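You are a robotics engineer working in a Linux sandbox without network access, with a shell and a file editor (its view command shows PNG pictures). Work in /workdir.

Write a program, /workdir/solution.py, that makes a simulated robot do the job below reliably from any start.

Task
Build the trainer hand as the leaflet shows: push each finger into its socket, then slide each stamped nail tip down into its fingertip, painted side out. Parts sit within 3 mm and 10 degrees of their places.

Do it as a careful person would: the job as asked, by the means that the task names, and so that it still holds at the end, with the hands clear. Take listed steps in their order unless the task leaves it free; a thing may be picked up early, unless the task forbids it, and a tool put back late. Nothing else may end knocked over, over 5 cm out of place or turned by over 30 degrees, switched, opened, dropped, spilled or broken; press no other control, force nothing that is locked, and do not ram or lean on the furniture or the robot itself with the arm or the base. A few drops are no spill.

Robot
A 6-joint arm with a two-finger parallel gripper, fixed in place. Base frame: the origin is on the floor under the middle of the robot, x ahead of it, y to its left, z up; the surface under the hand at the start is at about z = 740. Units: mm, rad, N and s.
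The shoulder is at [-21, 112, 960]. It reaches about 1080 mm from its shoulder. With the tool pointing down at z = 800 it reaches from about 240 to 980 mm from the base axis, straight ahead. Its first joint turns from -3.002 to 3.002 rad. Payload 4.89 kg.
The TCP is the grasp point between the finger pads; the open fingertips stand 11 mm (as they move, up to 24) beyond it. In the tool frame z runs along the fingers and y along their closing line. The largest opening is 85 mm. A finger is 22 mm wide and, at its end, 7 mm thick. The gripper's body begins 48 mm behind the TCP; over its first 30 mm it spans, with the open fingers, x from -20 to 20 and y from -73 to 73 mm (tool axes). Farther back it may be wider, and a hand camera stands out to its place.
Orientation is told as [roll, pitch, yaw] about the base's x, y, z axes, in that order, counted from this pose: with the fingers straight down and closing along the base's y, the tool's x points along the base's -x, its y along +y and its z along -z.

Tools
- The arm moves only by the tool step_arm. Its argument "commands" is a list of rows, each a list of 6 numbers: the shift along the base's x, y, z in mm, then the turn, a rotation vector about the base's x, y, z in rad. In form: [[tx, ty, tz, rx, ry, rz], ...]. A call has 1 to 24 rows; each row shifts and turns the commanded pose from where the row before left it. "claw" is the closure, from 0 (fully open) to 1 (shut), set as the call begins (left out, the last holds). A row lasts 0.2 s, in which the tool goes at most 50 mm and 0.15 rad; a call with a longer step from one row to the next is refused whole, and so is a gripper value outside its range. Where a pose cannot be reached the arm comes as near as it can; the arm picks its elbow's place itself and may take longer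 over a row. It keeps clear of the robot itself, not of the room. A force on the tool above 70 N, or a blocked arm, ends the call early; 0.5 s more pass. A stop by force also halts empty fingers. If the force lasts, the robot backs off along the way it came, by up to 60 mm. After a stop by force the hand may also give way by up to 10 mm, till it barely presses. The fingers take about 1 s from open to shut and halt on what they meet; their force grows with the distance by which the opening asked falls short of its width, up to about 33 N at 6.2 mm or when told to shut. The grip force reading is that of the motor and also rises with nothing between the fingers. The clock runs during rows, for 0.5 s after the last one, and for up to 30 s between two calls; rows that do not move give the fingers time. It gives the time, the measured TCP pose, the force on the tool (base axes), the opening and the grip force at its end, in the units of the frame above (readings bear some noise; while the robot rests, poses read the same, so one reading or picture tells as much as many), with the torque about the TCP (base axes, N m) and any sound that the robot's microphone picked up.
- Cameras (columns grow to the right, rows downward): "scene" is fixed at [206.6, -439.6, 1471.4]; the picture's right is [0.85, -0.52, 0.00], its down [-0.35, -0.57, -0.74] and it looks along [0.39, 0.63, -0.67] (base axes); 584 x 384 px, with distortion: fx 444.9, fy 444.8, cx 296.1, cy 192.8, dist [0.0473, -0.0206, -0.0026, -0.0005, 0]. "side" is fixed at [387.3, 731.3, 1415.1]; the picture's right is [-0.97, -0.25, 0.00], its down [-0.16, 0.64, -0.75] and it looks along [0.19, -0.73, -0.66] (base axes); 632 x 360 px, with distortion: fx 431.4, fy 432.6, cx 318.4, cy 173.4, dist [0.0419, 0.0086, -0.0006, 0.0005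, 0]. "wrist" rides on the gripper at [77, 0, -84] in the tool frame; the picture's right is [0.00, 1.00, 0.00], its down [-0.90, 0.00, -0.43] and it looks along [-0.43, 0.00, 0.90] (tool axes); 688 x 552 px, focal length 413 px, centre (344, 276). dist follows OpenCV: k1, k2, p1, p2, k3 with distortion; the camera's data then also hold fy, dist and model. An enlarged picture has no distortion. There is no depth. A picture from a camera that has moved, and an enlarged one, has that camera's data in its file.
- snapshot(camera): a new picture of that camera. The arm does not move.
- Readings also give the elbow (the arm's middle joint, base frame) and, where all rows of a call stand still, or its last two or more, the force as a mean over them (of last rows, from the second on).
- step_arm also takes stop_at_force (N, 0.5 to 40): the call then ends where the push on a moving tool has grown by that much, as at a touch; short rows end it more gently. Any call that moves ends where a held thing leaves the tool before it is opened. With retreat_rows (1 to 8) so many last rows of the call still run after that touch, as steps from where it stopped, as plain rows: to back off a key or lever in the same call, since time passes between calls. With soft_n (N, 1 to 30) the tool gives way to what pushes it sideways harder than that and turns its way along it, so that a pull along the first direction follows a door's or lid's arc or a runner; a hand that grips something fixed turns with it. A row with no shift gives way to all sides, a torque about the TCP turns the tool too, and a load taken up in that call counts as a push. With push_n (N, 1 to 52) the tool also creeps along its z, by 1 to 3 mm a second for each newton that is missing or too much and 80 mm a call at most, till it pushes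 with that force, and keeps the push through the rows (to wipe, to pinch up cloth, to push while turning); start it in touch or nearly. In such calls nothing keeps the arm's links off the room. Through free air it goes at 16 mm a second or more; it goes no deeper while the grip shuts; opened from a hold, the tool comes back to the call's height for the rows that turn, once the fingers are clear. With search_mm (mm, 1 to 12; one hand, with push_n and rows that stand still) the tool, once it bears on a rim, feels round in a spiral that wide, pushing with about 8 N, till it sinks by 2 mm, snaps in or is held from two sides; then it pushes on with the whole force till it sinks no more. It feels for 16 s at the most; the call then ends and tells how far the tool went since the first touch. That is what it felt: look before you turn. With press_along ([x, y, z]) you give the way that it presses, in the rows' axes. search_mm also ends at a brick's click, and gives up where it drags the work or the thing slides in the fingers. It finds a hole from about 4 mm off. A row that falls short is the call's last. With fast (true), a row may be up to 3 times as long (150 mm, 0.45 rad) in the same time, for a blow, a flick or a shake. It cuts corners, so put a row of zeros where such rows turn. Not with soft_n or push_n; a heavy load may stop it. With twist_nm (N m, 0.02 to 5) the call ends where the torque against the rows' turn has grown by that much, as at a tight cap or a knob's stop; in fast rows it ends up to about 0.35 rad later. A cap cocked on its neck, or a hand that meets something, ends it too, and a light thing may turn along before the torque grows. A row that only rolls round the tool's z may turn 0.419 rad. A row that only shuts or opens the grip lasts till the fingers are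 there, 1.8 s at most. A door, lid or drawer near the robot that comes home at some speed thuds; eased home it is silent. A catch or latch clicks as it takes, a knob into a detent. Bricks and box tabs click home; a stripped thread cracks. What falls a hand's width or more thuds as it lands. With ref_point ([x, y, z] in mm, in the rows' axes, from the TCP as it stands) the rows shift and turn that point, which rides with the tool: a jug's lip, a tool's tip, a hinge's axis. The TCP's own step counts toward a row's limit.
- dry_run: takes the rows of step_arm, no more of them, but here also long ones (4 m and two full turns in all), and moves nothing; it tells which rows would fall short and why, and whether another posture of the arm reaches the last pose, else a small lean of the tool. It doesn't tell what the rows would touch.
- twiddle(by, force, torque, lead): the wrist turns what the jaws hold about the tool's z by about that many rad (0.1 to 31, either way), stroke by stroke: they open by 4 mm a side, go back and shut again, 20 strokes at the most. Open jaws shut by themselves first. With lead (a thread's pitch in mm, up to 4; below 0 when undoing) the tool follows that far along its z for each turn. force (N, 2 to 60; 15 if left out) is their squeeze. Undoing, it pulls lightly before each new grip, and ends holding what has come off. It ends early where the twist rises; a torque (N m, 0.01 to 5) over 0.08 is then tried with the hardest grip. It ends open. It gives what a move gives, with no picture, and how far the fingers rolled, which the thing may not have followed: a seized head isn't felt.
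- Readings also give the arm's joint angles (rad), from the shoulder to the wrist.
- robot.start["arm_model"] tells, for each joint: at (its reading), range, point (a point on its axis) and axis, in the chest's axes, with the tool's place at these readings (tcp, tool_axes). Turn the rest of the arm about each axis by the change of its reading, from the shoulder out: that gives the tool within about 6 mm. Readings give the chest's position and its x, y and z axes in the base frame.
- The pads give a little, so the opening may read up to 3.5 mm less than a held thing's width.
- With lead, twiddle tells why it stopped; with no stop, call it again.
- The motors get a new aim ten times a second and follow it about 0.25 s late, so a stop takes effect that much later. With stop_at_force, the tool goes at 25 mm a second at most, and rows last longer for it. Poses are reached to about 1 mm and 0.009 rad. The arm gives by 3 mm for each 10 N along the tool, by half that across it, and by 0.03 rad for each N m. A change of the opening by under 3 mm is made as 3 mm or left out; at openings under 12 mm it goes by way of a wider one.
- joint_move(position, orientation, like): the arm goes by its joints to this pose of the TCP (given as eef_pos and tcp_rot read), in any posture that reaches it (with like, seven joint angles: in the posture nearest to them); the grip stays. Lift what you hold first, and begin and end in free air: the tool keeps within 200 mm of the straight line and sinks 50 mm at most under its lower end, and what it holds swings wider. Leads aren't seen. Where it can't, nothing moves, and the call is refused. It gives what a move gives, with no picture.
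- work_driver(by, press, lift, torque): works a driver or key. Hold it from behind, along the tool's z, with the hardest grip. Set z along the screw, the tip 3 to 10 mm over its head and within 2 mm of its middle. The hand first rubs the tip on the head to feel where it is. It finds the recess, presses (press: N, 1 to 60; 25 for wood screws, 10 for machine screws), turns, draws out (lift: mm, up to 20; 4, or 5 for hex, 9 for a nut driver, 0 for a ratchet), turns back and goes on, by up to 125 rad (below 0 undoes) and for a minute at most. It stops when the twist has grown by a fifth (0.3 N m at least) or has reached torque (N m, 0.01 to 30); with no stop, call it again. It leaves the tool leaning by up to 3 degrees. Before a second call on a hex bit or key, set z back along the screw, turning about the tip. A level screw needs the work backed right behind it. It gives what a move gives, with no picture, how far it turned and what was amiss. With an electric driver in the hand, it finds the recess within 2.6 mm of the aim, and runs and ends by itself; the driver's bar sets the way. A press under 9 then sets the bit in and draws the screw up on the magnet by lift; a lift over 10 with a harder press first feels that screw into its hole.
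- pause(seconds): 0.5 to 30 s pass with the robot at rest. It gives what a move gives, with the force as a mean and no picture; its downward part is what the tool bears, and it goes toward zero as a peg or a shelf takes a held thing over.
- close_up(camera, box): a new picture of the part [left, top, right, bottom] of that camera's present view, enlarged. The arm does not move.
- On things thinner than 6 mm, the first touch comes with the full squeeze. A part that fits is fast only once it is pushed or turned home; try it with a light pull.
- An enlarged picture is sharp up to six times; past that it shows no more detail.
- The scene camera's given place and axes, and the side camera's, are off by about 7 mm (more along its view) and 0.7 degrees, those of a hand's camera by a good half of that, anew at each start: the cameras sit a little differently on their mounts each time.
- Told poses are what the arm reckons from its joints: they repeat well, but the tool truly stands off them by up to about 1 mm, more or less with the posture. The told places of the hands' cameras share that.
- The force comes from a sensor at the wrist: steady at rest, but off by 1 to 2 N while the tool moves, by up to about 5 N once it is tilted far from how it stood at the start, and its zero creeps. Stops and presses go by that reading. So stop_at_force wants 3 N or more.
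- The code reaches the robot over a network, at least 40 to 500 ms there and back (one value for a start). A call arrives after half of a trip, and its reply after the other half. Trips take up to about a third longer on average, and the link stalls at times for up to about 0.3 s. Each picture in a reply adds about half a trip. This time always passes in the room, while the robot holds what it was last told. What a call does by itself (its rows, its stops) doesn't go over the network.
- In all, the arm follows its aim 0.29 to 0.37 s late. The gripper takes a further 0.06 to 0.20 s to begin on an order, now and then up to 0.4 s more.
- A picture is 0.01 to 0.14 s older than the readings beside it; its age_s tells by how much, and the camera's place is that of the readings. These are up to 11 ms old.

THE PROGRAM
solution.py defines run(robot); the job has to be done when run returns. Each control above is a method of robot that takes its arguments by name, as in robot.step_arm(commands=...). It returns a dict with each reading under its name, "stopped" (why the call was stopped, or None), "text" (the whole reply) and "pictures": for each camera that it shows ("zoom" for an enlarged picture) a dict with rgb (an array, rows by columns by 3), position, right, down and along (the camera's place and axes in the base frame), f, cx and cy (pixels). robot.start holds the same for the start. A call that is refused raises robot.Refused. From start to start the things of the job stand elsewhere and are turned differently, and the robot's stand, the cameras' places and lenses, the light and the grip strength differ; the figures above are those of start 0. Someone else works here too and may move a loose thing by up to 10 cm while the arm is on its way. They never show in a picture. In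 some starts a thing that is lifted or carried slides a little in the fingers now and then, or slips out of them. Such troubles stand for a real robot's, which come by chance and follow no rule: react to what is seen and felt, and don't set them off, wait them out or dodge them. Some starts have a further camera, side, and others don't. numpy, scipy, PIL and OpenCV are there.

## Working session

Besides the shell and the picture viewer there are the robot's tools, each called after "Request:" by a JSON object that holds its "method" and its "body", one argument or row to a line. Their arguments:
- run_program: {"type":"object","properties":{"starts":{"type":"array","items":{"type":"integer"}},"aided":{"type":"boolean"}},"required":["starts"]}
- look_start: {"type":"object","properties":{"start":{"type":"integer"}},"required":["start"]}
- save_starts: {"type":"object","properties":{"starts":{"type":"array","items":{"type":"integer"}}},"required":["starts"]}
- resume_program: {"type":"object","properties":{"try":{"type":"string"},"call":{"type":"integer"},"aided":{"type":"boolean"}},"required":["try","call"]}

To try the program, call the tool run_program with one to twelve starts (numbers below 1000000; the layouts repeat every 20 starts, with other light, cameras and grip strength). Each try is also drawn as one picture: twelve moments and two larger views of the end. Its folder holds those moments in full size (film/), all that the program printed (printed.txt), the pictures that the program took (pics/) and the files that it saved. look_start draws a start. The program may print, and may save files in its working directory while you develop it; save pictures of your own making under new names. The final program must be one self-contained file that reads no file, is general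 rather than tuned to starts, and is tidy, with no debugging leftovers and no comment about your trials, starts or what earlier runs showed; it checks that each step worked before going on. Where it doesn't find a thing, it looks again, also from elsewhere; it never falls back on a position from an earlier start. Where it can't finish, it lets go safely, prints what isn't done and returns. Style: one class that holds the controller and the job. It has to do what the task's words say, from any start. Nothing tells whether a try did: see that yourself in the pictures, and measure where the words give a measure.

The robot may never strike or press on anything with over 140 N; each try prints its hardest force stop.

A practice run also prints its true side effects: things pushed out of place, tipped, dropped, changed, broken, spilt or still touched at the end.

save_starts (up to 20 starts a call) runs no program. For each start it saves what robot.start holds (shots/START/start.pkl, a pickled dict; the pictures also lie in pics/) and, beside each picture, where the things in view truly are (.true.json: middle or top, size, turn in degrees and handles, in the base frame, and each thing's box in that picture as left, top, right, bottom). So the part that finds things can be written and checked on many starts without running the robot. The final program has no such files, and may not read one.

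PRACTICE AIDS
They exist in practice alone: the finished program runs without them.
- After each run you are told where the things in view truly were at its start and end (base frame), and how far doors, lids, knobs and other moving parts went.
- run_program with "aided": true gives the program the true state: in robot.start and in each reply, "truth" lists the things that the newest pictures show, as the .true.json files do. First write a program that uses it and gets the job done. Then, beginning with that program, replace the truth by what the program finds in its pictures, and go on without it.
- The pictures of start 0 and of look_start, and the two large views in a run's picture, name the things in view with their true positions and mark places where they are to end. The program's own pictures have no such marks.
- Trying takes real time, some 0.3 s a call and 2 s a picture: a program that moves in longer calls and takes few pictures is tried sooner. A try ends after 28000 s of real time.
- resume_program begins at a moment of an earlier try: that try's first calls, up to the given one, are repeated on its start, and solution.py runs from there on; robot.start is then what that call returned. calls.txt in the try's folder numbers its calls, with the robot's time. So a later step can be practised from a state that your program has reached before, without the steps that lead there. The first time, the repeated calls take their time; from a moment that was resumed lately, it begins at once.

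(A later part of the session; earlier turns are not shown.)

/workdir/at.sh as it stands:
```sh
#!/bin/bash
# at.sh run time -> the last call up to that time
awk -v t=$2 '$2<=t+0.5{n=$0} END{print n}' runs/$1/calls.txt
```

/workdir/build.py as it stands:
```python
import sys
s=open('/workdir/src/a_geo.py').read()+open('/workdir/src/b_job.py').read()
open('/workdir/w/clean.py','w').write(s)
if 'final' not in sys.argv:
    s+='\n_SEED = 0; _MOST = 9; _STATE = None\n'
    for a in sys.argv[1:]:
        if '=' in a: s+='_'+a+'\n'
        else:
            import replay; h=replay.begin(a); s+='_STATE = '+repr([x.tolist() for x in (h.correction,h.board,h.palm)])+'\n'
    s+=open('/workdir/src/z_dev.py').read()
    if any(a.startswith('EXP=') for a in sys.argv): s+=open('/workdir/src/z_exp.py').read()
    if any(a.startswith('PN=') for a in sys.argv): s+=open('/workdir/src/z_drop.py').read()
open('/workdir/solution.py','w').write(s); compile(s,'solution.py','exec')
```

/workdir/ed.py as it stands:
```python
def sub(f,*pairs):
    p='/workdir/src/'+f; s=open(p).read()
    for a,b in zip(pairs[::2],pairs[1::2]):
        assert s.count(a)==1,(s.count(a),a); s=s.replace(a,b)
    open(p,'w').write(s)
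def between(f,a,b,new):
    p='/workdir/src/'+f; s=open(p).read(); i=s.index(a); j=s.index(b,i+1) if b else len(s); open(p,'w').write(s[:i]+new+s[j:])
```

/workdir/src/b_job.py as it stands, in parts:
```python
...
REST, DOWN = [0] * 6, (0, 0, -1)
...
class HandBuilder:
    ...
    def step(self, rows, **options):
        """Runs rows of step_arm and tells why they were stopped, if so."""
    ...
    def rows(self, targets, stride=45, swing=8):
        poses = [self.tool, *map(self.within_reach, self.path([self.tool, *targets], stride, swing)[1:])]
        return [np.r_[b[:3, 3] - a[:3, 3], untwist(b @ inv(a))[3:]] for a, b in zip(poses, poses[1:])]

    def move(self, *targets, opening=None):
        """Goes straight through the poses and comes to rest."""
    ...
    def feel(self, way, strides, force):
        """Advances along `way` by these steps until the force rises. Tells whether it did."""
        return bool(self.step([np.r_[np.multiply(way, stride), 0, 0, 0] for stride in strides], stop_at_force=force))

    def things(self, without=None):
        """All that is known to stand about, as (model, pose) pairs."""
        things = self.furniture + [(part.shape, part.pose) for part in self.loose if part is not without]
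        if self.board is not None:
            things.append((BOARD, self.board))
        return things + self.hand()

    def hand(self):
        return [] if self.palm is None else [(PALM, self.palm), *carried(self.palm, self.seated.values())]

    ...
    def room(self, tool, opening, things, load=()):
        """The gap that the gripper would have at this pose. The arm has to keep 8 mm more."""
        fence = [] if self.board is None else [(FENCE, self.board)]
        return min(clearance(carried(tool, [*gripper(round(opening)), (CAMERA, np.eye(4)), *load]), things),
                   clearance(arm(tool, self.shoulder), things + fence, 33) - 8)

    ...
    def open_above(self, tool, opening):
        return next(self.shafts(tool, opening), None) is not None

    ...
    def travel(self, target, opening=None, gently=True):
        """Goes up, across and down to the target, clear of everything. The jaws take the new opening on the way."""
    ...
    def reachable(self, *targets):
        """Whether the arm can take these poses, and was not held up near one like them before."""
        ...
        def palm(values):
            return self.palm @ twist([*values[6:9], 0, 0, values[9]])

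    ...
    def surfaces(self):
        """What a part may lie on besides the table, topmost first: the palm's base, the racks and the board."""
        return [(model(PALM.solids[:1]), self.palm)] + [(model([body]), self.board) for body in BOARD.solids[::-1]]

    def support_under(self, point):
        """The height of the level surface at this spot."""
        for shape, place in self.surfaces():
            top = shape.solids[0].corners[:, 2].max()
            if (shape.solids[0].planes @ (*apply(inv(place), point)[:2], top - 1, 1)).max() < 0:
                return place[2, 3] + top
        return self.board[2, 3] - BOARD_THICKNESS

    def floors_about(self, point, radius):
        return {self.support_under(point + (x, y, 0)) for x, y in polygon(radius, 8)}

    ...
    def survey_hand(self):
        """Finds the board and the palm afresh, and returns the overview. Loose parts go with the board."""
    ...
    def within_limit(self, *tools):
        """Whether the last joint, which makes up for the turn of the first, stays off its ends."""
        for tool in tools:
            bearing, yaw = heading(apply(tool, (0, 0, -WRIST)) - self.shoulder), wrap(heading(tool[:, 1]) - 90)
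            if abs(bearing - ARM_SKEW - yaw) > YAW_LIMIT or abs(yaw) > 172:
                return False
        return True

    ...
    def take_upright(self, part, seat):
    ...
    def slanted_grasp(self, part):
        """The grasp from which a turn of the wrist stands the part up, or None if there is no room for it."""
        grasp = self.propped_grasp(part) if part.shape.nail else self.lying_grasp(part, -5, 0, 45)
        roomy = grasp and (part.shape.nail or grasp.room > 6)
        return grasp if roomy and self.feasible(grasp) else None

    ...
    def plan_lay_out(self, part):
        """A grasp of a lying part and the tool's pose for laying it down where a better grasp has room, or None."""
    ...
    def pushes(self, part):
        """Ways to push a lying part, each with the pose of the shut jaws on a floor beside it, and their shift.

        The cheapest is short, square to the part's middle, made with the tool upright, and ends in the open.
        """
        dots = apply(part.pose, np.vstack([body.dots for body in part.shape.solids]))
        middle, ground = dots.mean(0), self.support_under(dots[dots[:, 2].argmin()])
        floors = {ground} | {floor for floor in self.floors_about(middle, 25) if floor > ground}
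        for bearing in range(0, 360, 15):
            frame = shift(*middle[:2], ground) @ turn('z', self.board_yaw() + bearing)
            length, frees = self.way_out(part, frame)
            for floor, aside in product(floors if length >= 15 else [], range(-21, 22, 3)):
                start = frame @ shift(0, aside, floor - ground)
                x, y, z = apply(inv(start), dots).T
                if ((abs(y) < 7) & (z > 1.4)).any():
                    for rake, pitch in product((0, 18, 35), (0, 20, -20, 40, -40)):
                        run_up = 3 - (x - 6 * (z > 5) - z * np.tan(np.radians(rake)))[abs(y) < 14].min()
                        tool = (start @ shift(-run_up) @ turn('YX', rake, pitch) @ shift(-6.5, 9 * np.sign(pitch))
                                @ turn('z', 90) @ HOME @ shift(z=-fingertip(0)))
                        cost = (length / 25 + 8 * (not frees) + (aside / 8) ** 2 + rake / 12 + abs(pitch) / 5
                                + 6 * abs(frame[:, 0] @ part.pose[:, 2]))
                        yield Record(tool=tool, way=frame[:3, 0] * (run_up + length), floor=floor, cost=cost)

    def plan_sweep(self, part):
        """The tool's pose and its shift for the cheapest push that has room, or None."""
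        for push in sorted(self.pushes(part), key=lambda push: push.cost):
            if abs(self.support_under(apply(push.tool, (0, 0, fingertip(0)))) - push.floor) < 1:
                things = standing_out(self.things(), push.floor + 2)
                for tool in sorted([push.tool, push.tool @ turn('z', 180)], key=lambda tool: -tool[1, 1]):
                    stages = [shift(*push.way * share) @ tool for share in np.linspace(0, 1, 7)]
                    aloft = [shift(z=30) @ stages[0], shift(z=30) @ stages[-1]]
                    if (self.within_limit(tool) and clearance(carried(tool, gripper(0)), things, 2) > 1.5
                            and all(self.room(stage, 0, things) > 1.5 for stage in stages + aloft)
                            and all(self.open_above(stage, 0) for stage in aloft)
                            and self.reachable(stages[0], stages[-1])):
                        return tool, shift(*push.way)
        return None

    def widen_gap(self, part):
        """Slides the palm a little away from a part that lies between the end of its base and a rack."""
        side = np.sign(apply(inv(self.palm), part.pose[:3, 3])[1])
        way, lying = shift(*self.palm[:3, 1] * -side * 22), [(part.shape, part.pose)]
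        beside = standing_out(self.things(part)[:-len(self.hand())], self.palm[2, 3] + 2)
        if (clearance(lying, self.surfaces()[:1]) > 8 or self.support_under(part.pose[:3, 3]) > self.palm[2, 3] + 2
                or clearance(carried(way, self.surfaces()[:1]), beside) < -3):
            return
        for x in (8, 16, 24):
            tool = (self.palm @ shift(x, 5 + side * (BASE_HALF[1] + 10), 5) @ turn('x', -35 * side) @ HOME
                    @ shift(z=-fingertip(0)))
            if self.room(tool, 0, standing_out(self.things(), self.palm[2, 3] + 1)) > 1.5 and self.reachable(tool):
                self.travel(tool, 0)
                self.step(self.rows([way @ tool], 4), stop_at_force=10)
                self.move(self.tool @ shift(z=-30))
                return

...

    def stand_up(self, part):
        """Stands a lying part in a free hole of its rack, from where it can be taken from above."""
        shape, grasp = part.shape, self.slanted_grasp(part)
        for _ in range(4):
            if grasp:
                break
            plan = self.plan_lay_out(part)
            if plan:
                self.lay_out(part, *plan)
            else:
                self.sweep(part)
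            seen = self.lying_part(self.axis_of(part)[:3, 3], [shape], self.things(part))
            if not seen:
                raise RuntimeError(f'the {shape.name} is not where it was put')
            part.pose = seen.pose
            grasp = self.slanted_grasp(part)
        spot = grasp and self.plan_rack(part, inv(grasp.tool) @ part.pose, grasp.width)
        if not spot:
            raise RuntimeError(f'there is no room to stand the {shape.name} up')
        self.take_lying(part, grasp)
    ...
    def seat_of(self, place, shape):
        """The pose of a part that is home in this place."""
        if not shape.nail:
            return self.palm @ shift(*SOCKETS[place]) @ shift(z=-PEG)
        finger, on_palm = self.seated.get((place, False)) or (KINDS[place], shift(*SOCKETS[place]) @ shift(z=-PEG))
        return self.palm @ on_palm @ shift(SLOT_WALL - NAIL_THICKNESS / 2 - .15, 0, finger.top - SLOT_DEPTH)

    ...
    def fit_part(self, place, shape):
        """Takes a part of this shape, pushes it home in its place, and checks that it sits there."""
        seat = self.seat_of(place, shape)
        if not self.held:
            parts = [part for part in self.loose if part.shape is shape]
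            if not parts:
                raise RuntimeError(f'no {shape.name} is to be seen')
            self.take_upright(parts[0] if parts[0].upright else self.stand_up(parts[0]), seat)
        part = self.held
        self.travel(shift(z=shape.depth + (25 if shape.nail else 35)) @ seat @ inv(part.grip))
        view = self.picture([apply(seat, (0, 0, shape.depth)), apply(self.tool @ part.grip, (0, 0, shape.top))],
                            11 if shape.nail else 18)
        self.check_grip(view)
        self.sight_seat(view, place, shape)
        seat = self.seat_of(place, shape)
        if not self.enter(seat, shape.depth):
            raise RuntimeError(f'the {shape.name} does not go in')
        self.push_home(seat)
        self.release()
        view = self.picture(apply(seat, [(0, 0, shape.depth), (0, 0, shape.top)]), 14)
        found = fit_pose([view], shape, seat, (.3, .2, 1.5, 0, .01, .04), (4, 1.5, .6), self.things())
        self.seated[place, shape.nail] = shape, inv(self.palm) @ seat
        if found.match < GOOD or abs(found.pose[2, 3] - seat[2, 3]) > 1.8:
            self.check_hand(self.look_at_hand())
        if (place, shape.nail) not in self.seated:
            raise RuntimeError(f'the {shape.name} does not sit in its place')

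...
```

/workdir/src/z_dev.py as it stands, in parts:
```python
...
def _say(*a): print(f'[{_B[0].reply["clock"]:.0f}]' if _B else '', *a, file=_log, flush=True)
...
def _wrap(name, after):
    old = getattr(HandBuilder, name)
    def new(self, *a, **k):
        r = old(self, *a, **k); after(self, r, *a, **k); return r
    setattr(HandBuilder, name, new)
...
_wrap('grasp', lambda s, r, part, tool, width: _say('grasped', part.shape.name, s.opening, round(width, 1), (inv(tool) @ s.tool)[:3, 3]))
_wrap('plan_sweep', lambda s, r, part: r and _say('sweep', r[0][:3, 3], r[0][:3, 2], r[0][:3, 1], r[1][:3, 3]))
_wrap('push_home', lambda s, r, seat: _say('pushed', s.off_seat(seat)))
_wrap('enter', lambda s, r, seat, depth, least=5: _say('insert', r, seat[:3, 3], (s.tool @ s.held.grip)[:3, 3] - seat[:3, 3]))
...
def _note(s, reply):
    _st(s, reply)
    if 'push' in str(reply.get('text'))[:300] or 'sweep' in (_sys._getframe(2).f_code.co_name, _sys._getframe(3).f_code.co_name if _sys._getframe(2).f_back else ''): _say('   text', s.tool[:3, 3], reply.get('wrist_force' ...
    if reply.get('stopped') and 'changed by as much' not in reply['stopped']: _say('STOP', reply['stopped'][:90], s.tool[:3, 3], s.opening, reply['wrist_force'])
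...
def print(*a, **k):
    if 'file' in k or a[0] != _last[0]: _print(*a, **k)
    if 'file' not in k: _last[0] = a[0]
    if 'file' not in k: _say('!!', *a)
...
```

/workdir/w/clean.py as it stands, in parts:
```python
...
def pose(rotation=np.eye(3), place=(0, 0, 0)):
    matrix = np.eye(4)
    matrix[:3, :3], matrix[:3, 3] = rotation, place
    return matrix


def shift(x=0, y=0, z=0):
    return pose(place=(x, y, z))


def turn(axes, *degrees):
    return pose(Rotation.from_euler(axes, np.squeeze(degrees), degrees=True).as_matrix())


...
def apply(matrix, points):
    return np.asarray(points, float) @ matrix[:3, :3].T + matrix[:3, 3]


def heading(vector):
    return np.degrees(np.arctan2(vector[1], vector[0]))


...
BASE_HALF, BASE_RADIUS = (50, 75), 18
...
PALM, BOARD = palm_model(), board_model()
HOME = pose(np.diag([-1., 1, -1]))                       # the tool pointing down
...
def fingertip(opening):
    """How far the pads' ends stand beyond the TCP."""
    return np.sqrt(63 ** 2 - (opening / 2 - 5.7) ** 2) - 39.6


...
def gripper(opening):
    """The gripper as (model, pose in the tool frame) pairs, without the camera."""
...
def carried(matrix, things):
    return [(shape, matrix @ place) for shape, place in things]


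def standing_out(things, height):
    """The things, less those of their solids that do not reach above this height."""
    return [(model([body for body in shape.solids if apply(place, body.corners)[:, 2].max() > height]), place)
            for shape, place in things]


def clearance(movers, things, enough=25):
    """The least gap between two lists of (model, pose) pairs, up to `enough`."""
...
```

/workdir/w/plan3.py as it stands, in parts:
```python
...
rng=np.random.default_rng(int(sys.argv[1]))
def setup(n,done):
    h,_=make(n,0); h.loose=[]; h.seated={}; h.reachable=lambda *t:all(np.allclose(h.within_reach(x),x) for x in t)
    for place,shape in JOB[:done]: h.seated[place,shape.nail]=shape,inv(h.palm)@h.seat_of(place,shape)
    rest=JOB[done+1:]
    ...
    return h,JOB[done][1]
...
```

```bash
cd /workdir; python - <<'E'
from ed import *
sub('b_job.py', """        beside = standing_out(self.things(part)[:-len(self.hand())], self.palm[2, 3] + 2)
        if (clearance(lying, self.surfaces()[:1]) > 8 or self.support_under(part.pose[:3, 3]) > self.palm[2, 3] + 2
                or clearance(carried(way, self.surfaces()[:1]), beside) < -3):""",
"""        base, *racks, _ = self.surfaces()
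        if (clearance(lying, [base]) > 8 or self.support_under(part.pose[:3, 3]) > self.palm[2, 3] + 2
                or clearance(carried(way, [base]), racks) < -3):""")
E
python build.py 048_start87 SEED=6; cat w/plan5.py | head -50
```

```text
import sys; K=int(sys.argv[1]); sys.argv=['',0,0]
exec(open('/workdir/w/plan3.py').read())
for n,done,x,y,yaw,dy in [(7,6,-32,-83,5,16),(7,9,-20,-85,0,16),(2,6,-5,-82,-5,16),(2,7,-20,-86,0,16),(7,6,-32,-83,5,0),(7,8,-20,-83,8,12)][K::2]:
    h,shape=setup(n,done); h.palm=shift(y=dy)@h.palm; c=apply(h.board,(x,y,0)); fl=h.support_under(c)
    P=shift(c[0],c[1],fl+shape.half[0]+.1)@turn('ZYZ',yaw,90,0)@shift(z=-shape.top/2)
    part=Record(shape=shape,pose=P,upright=False); h.loose.append(part); t=time.time()
    out='direct' if h.slanted_grasp(part) else 'lay' if h.plan_lay_out(part) else None
    if not out:
        h.loose.pop()
        r=h.plan_sweep(part); out=f'sweep {r[1][:2,3]} tool z {r[0][:3,2]} at {apply(inv(h.board),r[0][:3,3])}' if r else 'NONE'
    print(done,x,y,yaw,dy,out,round(time.time()-t,1),flush=True)
```

Request:
{"method": "resume_program", "body": {
  "try": "048_start87",
  "call": 208
}}

```text
start 87: the program ran to its end; ended at 980 s after 207 calls; force stops 0; side effects: none; picture: runs/050_start87/film.png
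truly, at the start (base frame, mm): trainer long finger middle [725.0, 364.0, 798.0], turned -76.0 degrees; trainer thumb middle [815.0, 432.0, 750.0], turned 74.0 degrees; trainer medium finger middle [725.0, 280.0, 791.0], turned -112.0 degrees; trainer little finger middle [725.0, 238.0, 784.0], turned -82.0 degrees; trainer medium finger middle [725.0, 196.0, 791.0], turned -65.0 degrees; blue swirl nail tip middle [723.0, -31.0, 765.0], turned -90.0 degrees; white snowflake nail tip middle [723.0, -73.0, 765.0], turned -90.0 degrees; blue swirl nail tip middle [723.0, -115.0, 765.0], turned -90.0 degrees; teal penguin nail tip middle [723.0, -157.0, 765.0], turned -90.0 degrees; blue swirl nail tip middle [723.0, -199.0, 765.0], turned -90.0 degrees; trainer palm middle [745.0, 81.0, 798.0], turned -90.0 degrees
truly, at the end (base frame, mm): trainer long finger middle [746.0, 88.0, 882.0], turned -90.0 degrees; trainer thumb middle [745.0, 144.0, 829.0], turned -90.0 degrees; trainer medium finger middle [746.0, 62.0, 875.0], turned -90.0 degrees; trainer little finger middle [746.0, 37.0, 868.0], turned -90.0 degrees; trainer medium finger middle [746.0, 114.0, 875.0], turned -90.0 degrees; blue swirl nail tip middle [740.0, 114.0, 920.0], turned -90.0 degrees; white snowflake nail tip middle [740.0, 62.0, 920.0], turned -90.0 degrees; blue swirl nail tip middle [740.0, 88.0, 934.0], turned -91.0 degrees; teal penguin nail tip middle [757.0, 172.0, 750.0], turned -66.0 degrees; blue swirl nail tip middle [740.0, 36.0, 906.0], turned -90.0 degrees; trainer palm middle [745.0, 81.0, 798.0], turned -90.0 degrees; blue parts board middle [745.0, 80.0, 752.0], turned -90.0 degrees
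Setback: there was no room to take the teal penguin nail tip
Not done: the teal penguin nail tip (thumb)
clock 980.2 real 661 cpu 107 pictures 73
```

```bash
cd /workdir; grep -v '   fit\|   best\|   white' runs/050_start87/log.txt | cut -c1-260 | head -70; ls runs/050_start87 | head -5
```

```text
[483] picture 0 look [ 723.19   81.97 1154.08]
[486] picture 1 look [ 692.81   88.75 1028.73]
[493] picture 2 look [ 586.55 -113.42  929.12]
[500] picture 3 look [842.16 197.28 893.67]
[503] picture 4 look [839.21 285.87 883.73]
[503] survey [745.99  82.09 748.36] 0.1 [745.93  76.7  748.55] 0.3 [('teal p', [6.0, 113.0, 2.0], -104, -3, 1.0)] missing []
[503] sweep [759.55 224.65 771.5 ] [ 0.  0. -1.] [-0.26  0.97  0.  ] [  9.16 -33.86   0.  ]
[522]    feel 3.5 stopped in row 18: the force on the tool changed by as much as was asked; the commanded pose now lies on the row's line, as far along as the tool got [759.89 224.27 772.01] [0.7, 0.2, 1.1] 0.0 foot 
[524]    text [768.29 190.67 772.11] [0.6, 1.0, 0.3] clock: 524.5 eef_pos: [767.7, 189.9, 772.0] tcp_rot: [0.002, 0.002, 0.265] wrist_force: [0.6, 1.0, 0.3] ft_torque: [-0.13, 0.1, 0.02] opening: 0.0 grasp_force: 29.4 joint angles: [0.077, 0.813, 0.0, 1
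[532] picture 5 look [847.96 162.05 895.86]
[535] picture 6 look [843.6  263.08 883.82]
[535] !! Setback: there was no room to take the teal penguin nail tip
[545] picture 7 look [ 723.69   81.87 1153.87]
[548] picture 8 look [ 693.21   88.63 1028.94]
[554] picture 9 look [ 585.95 -113.32  928.73]
[561] picture 10 look [ 773.75  -37.89 1063.76]
[565] picture 11 look [ 772.59  261.33 1064.01]
[568] picture 12 look [846.26 173.05 893.64]
[572] picture 13 look [844.8  263.52 883.43]
[572] survey [746.32  81.96 748.36] 0.1 [745.98  76.87 748.54] 0.3 [('teal p', [12.0, 91.0, 2.0], -156, 0, 1.0)] missing []
[572] !! Setback: there was no room to take the teal penguin nail tip
[582] picture 14 look [ 723.46   82.02 1153.14]
[585] picture 15 look [ 693.46   88.17 1029.04]
[591] picture 16 look [ 585.86 -113.08  928.96]
[598] picture 17 look [ 774.11  -38.06 1062.81]
[602] picture 18 look [ 772.3   261.84 1064.2 ]
[606] picture 19 look [846.63 173.56 893.83]
[609] picture 20 look [844.19 262.78 883.99]
[609] survey [746.4   82.06 748.36] 0.1 [746.09  76.61 748.57] 0.3 [('teal p', [12.0, 91.0, 2.0], -156, 1, 1.0)] missing []
[609] !! Setback: there was no room to take the teal penguin nail tip
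[619] picture 21 look [ 723.37   81.83 1153.39]
[622] picture 22 look [ 693.09   88.41 1028.77]
[628] picture 23 look [ 586.84 -113.34  930.13]
[635] picture 24 look [ 773.32  -37.26 1062.22]
[639] picture 25 look [ 772.57  261.97 1064.57]
[643] picture 26 look [846.37 173.01 893.38]
[646] picture 27 look [844.78 263.43 884.1 ]
[646] survey [746.31  82.02 748.36] 0.1 [745.9   76.64 748.52] 0.3 [('teal p', [12.0, 91.0, 2.0], -156, 0, 1.0)] missing []
[646] !! Setback: there was no room to take the teal penguin nail tip
[656] picture 28 look [ 722.86   82.09 1153.43]
[659] picture 29 look [ 693.26   88.49 1028.84]
[666] picture 30 look [ 586.52 -112.94  928.84]
[672] picture 31 look [ 773.29  -37.61 1063.31]
[676] picture 32 look [ 773.04  261.61 1064.16]
[680] picture 33 look [846.28 172.65 893.95]
[683] picture 34 look [844.85 263.31 883.73]
[683] survey [746.31  82.02 748.36] 0.1 [746.05  76.58 748.6 ] 0.3 [('teal p', [12.0, 91.0, 2.0], -156, -2, 1.0)] missing []
[683] !! Setback: there was no room to take the teal penguin nail tip
[693] picture 35 look [ 723.05   82.12 1152.96]
[696] picture 36 look [ 693.28   88.09 1028.92]
[703] picture 37 look [ 586.23 -114.06  929.11]
[710] picture 38 look [ 773.11  -37.87 1063.08]
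[714] picture 39 look [ 773.    262.12 1064.22]
[717] picture 40 look [846.31 173.07 893.82]
[720] picture 41 look [844.6  263.14 883.91]
[720] survey [746.23  81.93 748.36] 0.2 [745.86  76.77 748.5 ] 0.3 [('teal p', [12.0, 91.0, 2.0], -156, 0, 1.0)] missing []
[720] !! Setback: there was no room to take the teal penguin nail tip
[730] picture 42 look [ 722.91   82.45 1153.52]
[733] picture 43 look [ 693.43   88.33 1029.44]
[740] picture 44 look [ 586.67 -113.32  928.47]
[747] picture 45 look [ 772.49  -37.79 1063.08]
[751] picture 46 look [ 773.05  262.8  1063.94]
[754] picture 47 look [846.65 172.4  894.08]
[758] picture 48 look [843.92 263.32 883.92]
[758] survey [746.12  82.11 748.36] 0.1 [746.12  76.73 748.57] 0.3 [('teal p', [12.0, 91.0, 2.0], -156, 0, 1.0)] missing []
[758] !! Setback: there was no room to take the teal penguin nail tip
[767] picture 49 look [ 723.13   82.12 1153.03]
[770] picture 50 look [ 693.15   88.25 1028.65]
[777] picture 51 look [ 586.38 -113.16  929.38]
[784] picture 52 look [ 772.76  -37.66 1063.38]
calls.txt
film
film.png
log.txt
o000.jpg
```

View /workdir/runs/050_start87/film.png

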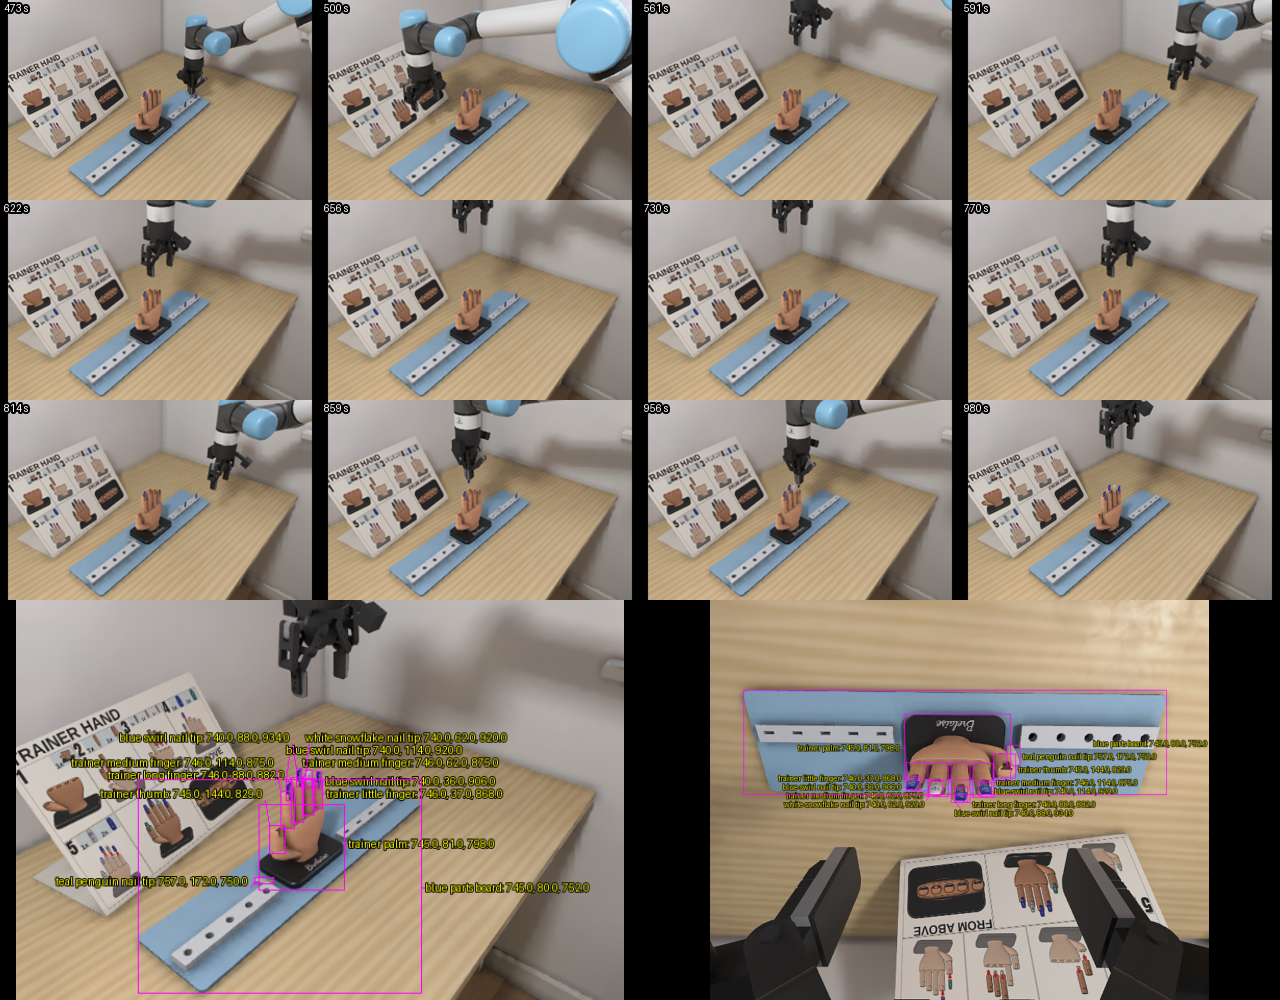

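```bash
cd /workdir; cat w/plan3.py; cat ed.py; cat replay.py
```

```text
from plan import *
import time,sys
rng=np.random.default_rng(int(sys.argv[1]))
def setup(n,done):
    h,_=make(n,0); h.loose=[]; h.seated={}; h.reachable=lambda *t:all(np.allclose(h.within_reach(x),x) for x in t)
    for place,shape in JOB[:done]: h.seated[place,shape.nail]=shape,inv(h.palm)@h.seat_of(place,shape)
    rest=JOB[done+1:]
    for hole,(p,s) in zip([HOLES[i] for i in rng.permutation(5)],[r for r in rest if not r[1].nail]): h.loose.append(Record(shape=s,pose=h.board@shift(*hole[:2]),upright=True))
    for hole,(p,s) in zip([SLOTS[i] for i in rng.permutation(5)],[r for r in rest if r[1].nail]): h.loose.append(Record(shape=s,pose=h.board@shift(*hole[:2]),upright=True))
    return h,JOB[done][1]
for k in range(int(sys.argv[2])):
    n=int(rng.integers(20)); done=int(rng.integers(10)); h,shape=setup(n,done)
    while True:
        lean=shape.nail and rng.random()<.3
        if lean:
            side=rng.choice([-1,1]); yaw=rng.uniform(-35,35)+(180 if side<0 else 0); slope=rng.uniform(21,35); x=-20+13*side; y=rng.uniform(-290,-100)
            F=h.board@shift(x,y,11)@turn('z',yaw)@turn('y',slope)@shift(11/np.sin(np.radians(slope))-17+2.5,0,1.9)
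            P=F@turn('ZYZ',rng.choice([0,180]),90,rng.choice([0,180]))@shift(z=-17)
        else:
            x,y=rng.uniform(-70,70),(rng.uniform(-310,110) if shape.nail else rng.uniform(-100,300))
            c=apply(h.board,(x,y,0)); fl=h.support_under(c)
            if len(h.floors_about(c,shape.top/2*.5))>1: continue
            P=shift(c[0],c[1],fl+shape.half[0]+.1)@turn('ZYZ',rng.uniform(0,360),90,rng.choice([0,180]))@shift(z=-shape.top/2)
        if clearance([(shape,shift(z=.6)@P)],h.things())>0: break
    part=Record(shape=shape,pose=P,upright=False); h.loose.append(part); t=time.time()
    out='direct' if h.slanted_grasp(part) else 'lay' if h.plan_lay_out(part) else None
    if not out:
        h.loose.pop()
        try:
            r=h.plan_sweep(part); out=f'sweep {r[1][:2,3]} tool z {r[0][:3,2]} at {apply(inv(h.board),r[0][:3,3])}' if r else 'NONE'
        except RuntimeError: out='NONE'
    print(n,done,shape.name[:6],'lean' if lean else 'flat',apply(inv(h.board)@P,(0,0,shape.top/2)).round(),round(heading(P[:,2])),round(np.degrees(np.arcsin(P[2,2]))),out,round(time.time()-t,1),flush=True)
def sub(f,*pairs):
    p='/workdir/src/'+f; s=open(p).read()
    for a,b in zip(pairs[::2],pairs[1::2]):
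        assert s.count(a)==1,(s.count(a),a); s=s.replace(a,b)
    open(p,'w').write(s)
def between(f,a,b,new):
    p='/workdir/src/'+f; s=open(p).read(); i=s.index(a); j=s.index(b,i+1) if b else len(s); open(p,'w').write(s[:i]+new+s[j:])
import sys,re; sys.path.insert(0,'/workdir'); sys.path.insert(0,'/workdir/w')
from clean import *
import pickle,glob,time,os
np.set_printoptions(precision=2,suppress=True,linewidth=190)
def pk(run,k):
    p=pickle.load(open(f'/workdir/runs/{run}/v{k:03d}.pkl','rb')); p['rgb']=cv2.imdecode(p['rgb'],1); return p
class R:
    Refused=KeyError; start=pickle.load(open('/workdir/shots/0/start.pkl','rb'))
class Replay(HandBuilder):
    def __init__(s,run): super().__init__(R()); s.run_=run; s.next=0; s.views=[]
    def get(s,k):
        p=pk(s.run_,k); v=make_view(p,s.correction,p['opening'],s.tint); v.rgb=p['rgb']; s.tool=v.tool; s.opening=p['opening']; s.views.append(v); return v
    def picture(s,*a,**k): s.next+=1; return s.get(s.next-1)
    look=picture
    def move(s,*a,**k): pass
    travel=set_jaws=ease=move
def logl(run): return open(f'/workdir/runs/{run}/log.txt').read().split('\n')
def begin(run):
    k=int(re.search(r'fit aim_camera  \[(\d+)','\n'.join(logl(run))).group(1))
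    h=Replay(run); v=h.get(k); h.aim_by_pads(v); h.board,ok=h.board_in(v,748); h.find_furniture(v); h.find_palm(v); h.p0=h.palm; h.next=k+1
    h.check_hand(h.calibrate(v)); h.overview=v; return h
```

```bash
cd /workdir; python - <<'E'
from ed import *
between('b_job.py', "    def plan_sweep(self, part):", "    def stand_up(self, part):", '''    def plan_sweep(self, pushes):
        """The tool's pose and its shift for the cheapest of these pushes that has room, or None."""
        for push in sorted(pushes, key=lambda push: push.cost):
            if abs(self.support_under(apply(push.tool, (0, 0, fingertip(0)))) - push.floor) < 1:
                things = standing_out(self.things(), push.floor + 2)
                for tool in sorted([push.tool, push.tool @ turn('z', 180)], key=lambda tool: -tool[1, 1]):
                    stages = [shift(*push.way * share) @ tool for share in np.linspace(0, 1, 7)]
                    aloft = [shift(z=30) @ stages[0], shift(z=30) @ stages[-1]]
                    if (self.within_limit(tool) and clearance(carried(tool, gripper(0)), things, 2) > 1.5
                            and all(self.room(stage, 0, things) > 1.5 for stage in stages + aloft)
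                            and all(self.open_above(stage, 0) for stage in aloft)
                            and self.reachable(stages[0], stages[-1])):
                        return tool, shift(*push.way)
        return None

    def sweep(self, part, tool, way):
        """Pushes a lying part along, with the flat of the shut jaws brushing the floor."""
        self.travel(shift(z=30) @ tool, 0)
        self.feel(DOWN, [4] * 6 + [.7] * 16, 3.5)
        start = self.tool
        for rise in (0, .3, .6, .6):
            aloft = shift(z=start[2, 3] + rise - self.tool[2, 3]) @ self.tool
            if not self.step(self.rows([aloft, shift(z=rise) @ way @ start], 5), stop_at_force=8):
                break
        part.pose = shift(*(self.tool - start)[:2, 3]) @ part.pose
        self.move(shift(z=30) @ self.tool)

    def plan_shove(self, part):
        """The tool's pose and its shift for sliding the palm away from a part near one end of its base, or None."""
        base, *racks, _ = self.surfaces()
        _, y, z = apply(inv(self.palm) @ part.pose, (0, 0, part.shape.waist))
        side = np.sign(y)
        slack = clearance([base], [max(racks, key=lambda rack: clearance([rack], [(part.shape, part.pose)], 200))], 40)
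        if slack < 8 or abs(y) < BASE_HALF[1] - 5 or clearance([(part.shape, part.pose)], [base], 50) > 40:
            return None
        for x in (8, -8, 16, -16, 24, -24):
            tool = (self.palm @ shift(x, 5 + side * (BASE_HALF[1] + 10), 5) @ turn('x', -35 * side) @ HOME
                    @ shift(z=-fingertip(0)))
            if self.room(tool, 0, standing_out(self.things(), self.palm[2, 3] + 1)) > 1.5 and self.reachable(tool):
                return tool, shift(*self.palm[:3, 1] * -side * (slack + 2))
        return None

    def shove(self, tool, way):
        """Slides the palm along with the shut jaws, and finds it again."""
        self.travel(tool, 0)
        self.step(self.rows([way @ tool], 4), stop_at_force=10)
        self.move(self.tool @ shift(z=-30))
        self.survey_hand()

    def make_room(self, part):
        """Pushes a hemmed-in part into the open, or else the palm away from it, or else the part a little way."""
        self.loose = [other for other in self.loose if other is not part]
        pushes = list(self.pushes(part))
        freeing = self.plan_sweep(push for push in pushes if push.frees)
        nudge = freeing or self.plan_sweep(push for push in pushes if not push.frees)
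        self.loose.append(part)
        shove = not freeing and self.plan_shove(part)
        if shove:
            self.shove(*shove)
        elif nudge:
            self.sweep(part, *nudge)
        else:
            raise RuntimeError(f'there is no room to take the {part.shape.name}')

''')
sub('b_job.py', "                self.sweep(part)\n", "                self.make_room(part)\n",
"""                        cost = (length / 25 + 8 * (not frees) + (aside / 8) ** 2 + rake / 12 + abs(pitch) / 5
                                + 6 * abs(frame[:, 0] @ part.pose[:, 2]))
                        yield Record(tool=tool, way=frame[:3, 0] * (run_up + length), floor=floor, cost=cost)""",
"""                        cost = (length / 25 + (aside / 8) ** 2 + rake / 12 + abs(pitch) / 5
                                + 6 * abs(frame[:, 0] @ part.pose[:, 2]))
                        yield Record(tool=tool, way=frame[:3, 0] * (run_up + length), floor=floor, cost=cost,
                                     frees=frees)""",
"The cheapest is short, square to the part's middle, made with the tool upright, and ends in the open.",
"The cheapest is short, square to the part's middle, and made with the tool upright.")
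sub('z_dev.py', "lambda s, r, part: r and _say('sweep'", "lambda s, r, part: r and _say('sweep'")
E
python build.py; cat > w/plan6.py <<'E'
import sys; A=sys.argv[1:]; sys.argv=['',A[0],0]
exec(open('/workdir/w/plan3.py').read())
def play(h,part):
    log=[]
    def sweep(p,tool,way):
        # the part starts to move after the run-up
        w=way[:3,3]; dots=apply(p.pose,np.vstack([b.dots for b in p.shape.solids]))
        P=shift(*w*(1-4/norm(w)))@p.pose
        c=apply(P,(0,0,p.shape.top/2)); P=shift(z=h.support_under(c)+p.shape.half[0]+.1-c[2])@P
        p.pose=P; log.append(f'sweep{w[:2].round()}')
    def shove(tool,way):
        w=way[:3,3]; h.palm=shift(*w*(1-3.5/norm(w)))@h.palm; log.append(f'shove{w[:2].round()}')
    h.sweep,h.shove=sweep,shove
    for k in range(5):
        if h.slanted_grasp(part): return log+['OK direct']
        if h.plan_lay_out(part): return log+['OK lay']
        try: h.make_room(part)
        except RuntimeError: return log+['NONE']
    return log+['LOOP']
def case(n,done,x,y,yaw,flip=0):
    h,shape=setup(n,done); c=apply(h.board,(x,y,0)); fl=h.support_under(c)
    P=shift(c[0],c[1],fl+shape.half[0]+.1)@turn('ZYZ',yaw,90,flip)@shift(z=-shape.top/2)
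    if len(h.floors_about(c,shape.top/2*.5))>1 or clearance([(shape,shift(z=.6)@P)],h.things())<=0: return False
    part=Record(shape=shape,pose=P,upright=False); h.loose.append(part); t=time.time()
    print((n,done,round(x),round(y),round(yaw)),round(h.board[0,3]),shape.name[:6],round(fl-h.board[2,3]),*play(h,part),round(time.time()-t),flush=True); return True
if len(A)>2:
    for c in eval(A[2]): case(*c)
else:
    k=0
    while k<int(A[1]):
        y=rng.uniform(-130,130) if rng.random()<.3 else rng.choice([-1,1],p=[.65,.35])*rng.uniform(78,125)
        k+=case(int(rng.integers(20)),int(rng.integers(5,10)),rng.uniform(-60,50),y,rng.uniform(0,360),rng.choice([0,180]))
E
cd w; (timeout 560 python plan6.py 1 0 "[(7,6,6,113,-104),(7,6,12,91,-156),(7,6,-32,-83,5),(7,9,-20,-85,0),(2,6,-5,-82,-5),(2,7,-20,-86,0),(2,6,-20,86,0)]" > p1.txt 2>&1 &) ; timeout 560 python plan6.py 2 40 > p2.txt 2>&1; cat p1.txt p2.txt
```

```text
(7, 6, 6, 113, -104) 745 teal p 0 sweep[ 38. 141.] OK lay 26
(7, 6, 12, 91, -156) 745 teal p 0 NONE 16
(2, 6, -20, 86, 0) 595 teal p 0 NONE 13
(19, 6, 42, 114, 170) 595 teal p 0 OK lay 2
(11, 7, 5, -97, 310) 545 blue s 0 shove[ 0. 24.] OK lay 12
(9, 7, 23, -102, 207) 645 blue s 0 sweep[ 16. -28.] OK lay 10
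(13, 7, 26, -92, 5) 745 blue s 0 sweep[ 41. -23.] OK lay 22
(13, 9, 46, -91, 21) 745 blue s 0 OK lay 2
(18, 9, 27, 120, 19) 745 blue s 0 sweep[20. 36.] OK lay 14
(7, 8, 27, 117, 146) 745 white  0 sweep[16. 28.] OK lay 6
(14, 5, 31, -87, 347) 595 blue s 0 OK lay 1
(9, 5, 28, -100, 221) 645 blue s 0 OK lay 1
(0, 9, 45, -127, 61) 595 blue s 0 OK lay 1
(18, 7, 13, -103, 336) 745 blue s 0 sweep[ 22. -80.] OK lay 5
(14, 6, -40, -55, 266) 595 teal p 12 sweep[-71.   0.] OK lay 6
(0, 7, 33, 117, 18) 595 blue s 0 OK lay 1
(10, 8, 33, 114, 237) 595 white  0 sweep[21. 36.] sweep[-26.  15.] OK lay 21
(1, 6, 26, -119, 19) 645 teal p 0 OK lay 0
(3, 5, -54, 104, 119) 595 blue s 0 sweep[-66. -38.] OK lay 4
(11, 5, 14, -90, 205) 545 blue s 0 NONE 6
(14, 7, -51, -108, 147) 595 blue s 0 sweep[-28. -48.] OK lay 2
(6, 6, 18, -105, 16) 745 teal p 0 sweep[ 18. -68.] OK lay 3
(11, 7, -59, -100, 276) 545 blue s 0 OK lay 0
(5, 7, -44, -82, 164) 645 blue s 0 shove[ 0. 24.] sweep[-39. -10.] OK lay 5
(6, 7, 35, -117, 11) 745 blue s 0 OK lay 0
(10, 6, 25, 47, 348) 595 teal p 12 sweep[23. 87.] OK lay 11
(1, 5, 35, 112, 169) 645 blue s 0 sweep[ 8. 30.] OK lay 4
(5, 8, 14, -118, 341) 645 white  0 sweep[ 23. -85.] OK lay 3
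(9, 5, 49, -93, 223) 645 blue s 0 OK lay 1
(17, 5, 43, 109, 304) 595 blue s 0 OK lay 1
(1, 7, 25, 37, 183) 645 blue s 12 sweep[41. 72.] OK lay 17
(11, 5, 44, -115, 212) 545 blue s 0 OK lay 0
(8, 9, 25, 123, 8) 745 blue s 0 sweep[16. 59.] OK lay 6
(19, 7, 48, -87, 260) 595 blue s 0 sweep[31.  0.] OK lay 3
(4, 6, 15, 103, 140) 595 teal p 0 sweep[26. 46.] OK lay 4
(5, 8, 40, 101, 78) 645 white  0 sweep[105.  61.] OK lay 10
(11, 7, 28, 16, 148) 545 blue s 12 sweep[44. 76.] OK lay 12
(17, 9, -29, 17, 265) 595 blue s 12 sweep[-100. -100.] OK lay 19
(3, 9, 12, -117, 338) 595 blue s 0 sweep[ 25. -95.] OK lay 3
(11, 7, -52, -94, 216) 545 blue s 0 sweep[-69.  40.] OK lay 2
(12, 7, -21, 116, 71) 645 blue s 16 OK lay 1
(10, 9, -48, 80, 195) 595 blue s 0 NONE 3
(6, 8, 37, -97, 183) 745 white  0 OK lay 1
```

```bash
cd /workdir; python - <<'E'
from ed import *
between('b_job.py', "    def plan_shove(self, part):", "    def shove(self, tool, way):", '''    def plan_shove(self, part):
        """The tool's pose and its shift for sliding the palm away from a part near one end of its base, or None."""
        base, *racks, _ = self.surfaces()
        lying, y = [(part.shape, part.pose)], apply(inv(self.palm) @ part.pose, (0, 0, part.shape.waist))[1]
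        side = np.sign(y)
        slack = clearance([base], [max(racks, key=lambda rack: clearance([rack], lying, 200))], 30)
        edge = side * max((side * body.dots[abs(body.dots[:, 2] - 58) < 4, 1]).max(initial=0) for body in PALM.solids)
        tool = (self.palm @ shift(0, edge + 15 * side, 52) @ turn('XZ', -25 * side, -90 * side) @ HOME
                @ shift(z=-fingertip(0)))
        if (slack > 8 and abs(y - 5) > BASE_HALF[1] and clearance([base], lying, 50) < 40
                and self.room(tool, 0, self.things()) > 2 and self.within_limit(tool) and self.reachable(tool)):
            return tool, shift(*self.palm[:3, 1] * -side * (slack + 4))
        return None

''')
E
python build.py; cd w; sed -i 's/if len(h.floors_about(c,shape.top\/2\*.5))>1 or clearance/if (fl-h.board[2,3]>1 and len(h.floors_about(c,shape.top\/2*.5))>1) or clearance/; s/1-3.5\/norm/1-6\/norm/' plan6.py; (timeout 560 python plan6.py 1 0 "[(7,6,6,113,-104),(7,6,12,91,-156),(7,6,-32,-83,5),(7,9,-20,-85,0),(2,6,-5,-82,-5),(2,7,-20,-86,0),(2,6,-20,86,0),(11,5,14,-90,205),(10,9,-48,80,195),(10,9,-20,85,0),(7,8,-10,88,10),(7,8,-40,88,10)]" > p1.txt 2>&1 &) ; timeout 560 python plan6.py 3 40 > p2.txt 2>&1; cat p1.txt; grep -v ' [0-9]* OK' p2.txt
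```

```text
(7, 6, 6, 113, -104) 745 teal p 0 sweep[ 38. 141.] OK lay 28
(7, 6, 12, 91, -156) 745 teal p 0 shove[ -0. -22.] OK lay 19
(7, 6, -32, -83, 5) 745 teal p 0 shove[ 0. 26.] OK lay 5
(7, 9, -20, -85, 0) 745 blue s 0 shove[ 0. 26.] OK lay 11
(2, 7, -20, -86, 0) 595 blue s 0 shove[ 0. 26.] OK lay 9
(2, 6, -20, 86, 0) 595 teal p 0 shove[ -0. -22.] sweep[-60.   0.] OK lay 22
(11, 5, 14, -90, 205) 545 blue s 0 shove[ 0. 26.] sweep[ 23. -23.] OK lay 20
(10, 9, -48, 80, 195) 595 blue s 0 shove[ -0. -22.] OK lay 8
(10, 9, -20, 85, 0) 595 blue s 0 shove[ -0. -22.] sweep[-66.   0.] sweep[-40. 148.] OK lay 45
(7, 8, -10, 88, 10) 745 white  0 shove[ -0. -22.] sweep[-71.   0.] OK lay 30
(7, 8, -40, 88, 10) 745 white  0 shove[ -0. -22.] sweep[-40.   0.] OK lay 30
(7, 5, 45, -106, 102) 745 blue s 0 sweep[34.  9.] OK lay 15
(0, 9, 4, -48, 170) 595 blue s 12 sweep[-92. -25.] NONE 39
(13, 6, 22, -108, 260) 745 teal p 0 sweep[35. -9.] OK lay 9
(6, 9, -49, -114, 306) 745 blue s 0 sweep[ -28. -104.] OK lay 5
(7, 5, 23, -86, 204) 745 blue s 0 shove[ 0. 26.] sweep[ 18. -31.] OK lay 25
(12, 9, -19, 115, 31) 645 blue s 16 sweep[-15.  27.] OK lay 24
(5, 7, 41, -82, 203) 645 blue s 0 sweep[46.  0.] sweep[  39. -146.] OK lay 28
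(4, 6, -35, -57, 193) 595 teal p 12 sweep[-93.  93.] OK lay 17
(17, 5, -54, -103, 212) 595 blue s 0 sweep[-70. 121.] OK lay 4
(18, 9, -34, -22, 241) 745 blue s 12 sweep[-88.  51.] OK lay 18
(9, 8, 36, 104, 246) 645 white  0 sweep[39.  0.] OK lay 20
(18, 9, 46, 95, 49) 745 blue s 0 sweep[-8. 31.] sweep[ 0. 39.] OK lay 44
(7, 7, 19, -101, 4) 745 blue s 0 sweep[ 20. -76.] OK lay 3
(11, 8, 21, -97, 162) 545 white  0 sweep[ 13. -49.] OK lay 5
(5, 8, 30, 26, 75) 645 white  12 sweep[  36. -135.] OK lay 12
(7, 8, 21, 115, 196) 745 white  0 sweep[25. 43.] OK lay 9
(8, 6, -46, 92, 87) 745 teal p 0 shove[ -0. -22.] OK lay 7
(4, 8, 27, -84, 7) 595 white  0 shove[ 0. 26.] OK lay 8
(16, 5, -53, -108, 20) 645 blue s 0 sweep[-70. 122.] OK lay 3
(2, 6, 28, 114, 353) 595 teal p 0 sweep[12. 46.] OK lay 5
(0, 8, -60, -100, 152) 595 white  0 sweep[-17. -30.] OK lay 2
(5, 8, -27, -23, 257) 645 white  12 sweep[-101.  101.] OK lay 16
(3, 7, 41, 98, 162) 595 blue s 0 sweep[ 9. 35.] OK lay 5
(5, 9, -50, -94, 181) 645 blue s 0 sweep[-24. -91.] OK lay 2
(6, 7, 11, 87, 347) 745 blue s 0 shove[ -0. -22.] sweep[64. 17.] OK lay 12
(16, 6, 2, -115, 271) 645 teal p 0 sweep[  41. -153.] OK lay 4
(2, 5, -37, -84, 7) 595 blue s 0 shove[ 0. 26.] OK lay 2
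(17, 6, 36, -47, 308) 595 teal p 12 sweep[95. 55.] OK lay 11
(0, 8, 18, -107, 148) 595 white  0 sweep[ 19. -71.] OK lay 3
```

```bash
cd /workdir; grep -n "def plan_shove" -A 16 src/b_job.py | head -30; ./at.sh 050_start87 540; ./at.sh 048_start87 490; grep -n '!!\|survey' runs/048_start87/log.txt | cut -c1-220 | head -12; python build.py 048_start87 SEED=6
```

```text
930:    def plan_shove(self, part):
931-        """The tool's pose and its shift for sliding the palm away from a part near one end of its base, or None."""
932-        base, *racks, _ = self.surfaces()
933-        lying, y = [(part.shape, part.pose)], apply(inv(self.palm) @ part.pose, (0, 0, part.shape.waist))[1]
934-        side = np.sign(y)
935-        slack = clearance([base], [max(racks, key=lambda rack: clearance([rack], lying, 200))], 30)
936-        edge = side * max((side * body.dots[abs(body.dots[:, 2] - 58) < 4, 1]).max(initial=0) for body in PALM.solids)
937-        tool = (self.palm @ shift(0, edge + 15 * side, 52) @ turn('XZ', -25 * side, -90 * side) @ HOME
938-                @ shift(z=-fingertip(0)))
939-        if (slack > 8 and abs(y - 5) > BASE_HALF[1] and clearance([base], lying, 50) < 40
940-                and self.room(tool, 0, self.things()) > 2 and self.within_limit(tool) and self.reachable(tool)):
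941-            return tool, shift(*self.palm[:3, 1] * -side * (slack + 4))
942-        return None
943-
944-    def shove(self, tool, way):
945-        """Slides the palm along with the shut jaws, and finds it again."""
946-        self.travel(tool, 0)
230 535.1 s close_up
213 485.7 s close_up
32:[50] survey [746.01  81.9  748.36] 0.1 [745.91  76.88 748.49] 0.2 [('thumb', [62.0, 354.0, 2.0], 165, 1, -1.0)] missing []
130:[386] !! DROP blue swirl nail tip [ -22.76 -111.17   34.23]
131:[386] !! Setback: slip
148:[403] survey [746.22  82.17 748.36] 0.2 [745.93  76.61 748.49] 0.3 [] missing []
169:[476] !! Setback: the teal penguin nail tip slipped out of the jaws
194:[502] survey [746.33  82.17 748.36] 0.1 [745.81  76.91 748.84] 0.3 [('teal p', [-32.0, -83.0, 2.0], -175, 0, 1.0)] missing []
195:[502] !! Setback: there is no room to take the teal penguin nail tip
220:[530] survey [746.15  82.08 748.36] 0.1 [745.61  76.81 748.85] 0.3 [('teal p', [-32.0, -83.0, 2.0], -175, 0, 1.0)] missing []
221:[530] !! Setback: there is no room to take the teal penguin nail tip
246:[557] survey [746.22  82.21 748.36] 0.1 [746.05  76.62 748.85] 0.3 [('teal p', [-32.0, -84.0, 2.0], -175, 0, 1.0)] missing []
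247:[557] !! Setback: there is no room to take the teal penguin nail tip
272:[585] survey [746.31  82.21 748.36] 0.1 [745.54  76.88 748.8 ] 0.3 [('teal p', [-32.0, -83.0, 2.0], -175, 0, 1.0)] missing []
```

```bash
cd /workdir; python - <<'E'
from ed import *
sub('b_job.py', """        seat = self.seat_of(place, shape)
        if not self.held:
            parts =""", """        if not self.held:
            parts =""",
"""            self.take_upright(parts[0] if parts[0].upright else self.stand_up(parts[0]), seat)
        part = self.held
""", """            part = parts[0] if parts[0].upright else self.stand_up(parts[0])
            self.take_upright(part, self.seat_of(place, shape))
        part, seat = self.held, self.seat_of(place, shape)
""")
sub('z_dev.py', "_wrap('push_home'", "_wrap('shove', lambda s, r, tool, way: _say('shoved', tool[:3, 3], way[:3, 3], s.palm[:3, 3], heading(s.palm[:, 0]), s.board[:3, 3]))\n_wrap('push_home'",
"'sweep' in (_sys._getframe(2).f_code.co_name, _sys._getframe(3).f_code.co_name if _sys._getframe(2).f_back else '')", "_sys._getframe(2).f_code.co_name in ('sweep', 'shove')")
E
python build.py 048_start87 SEED=6
```

```text
(no output)
```

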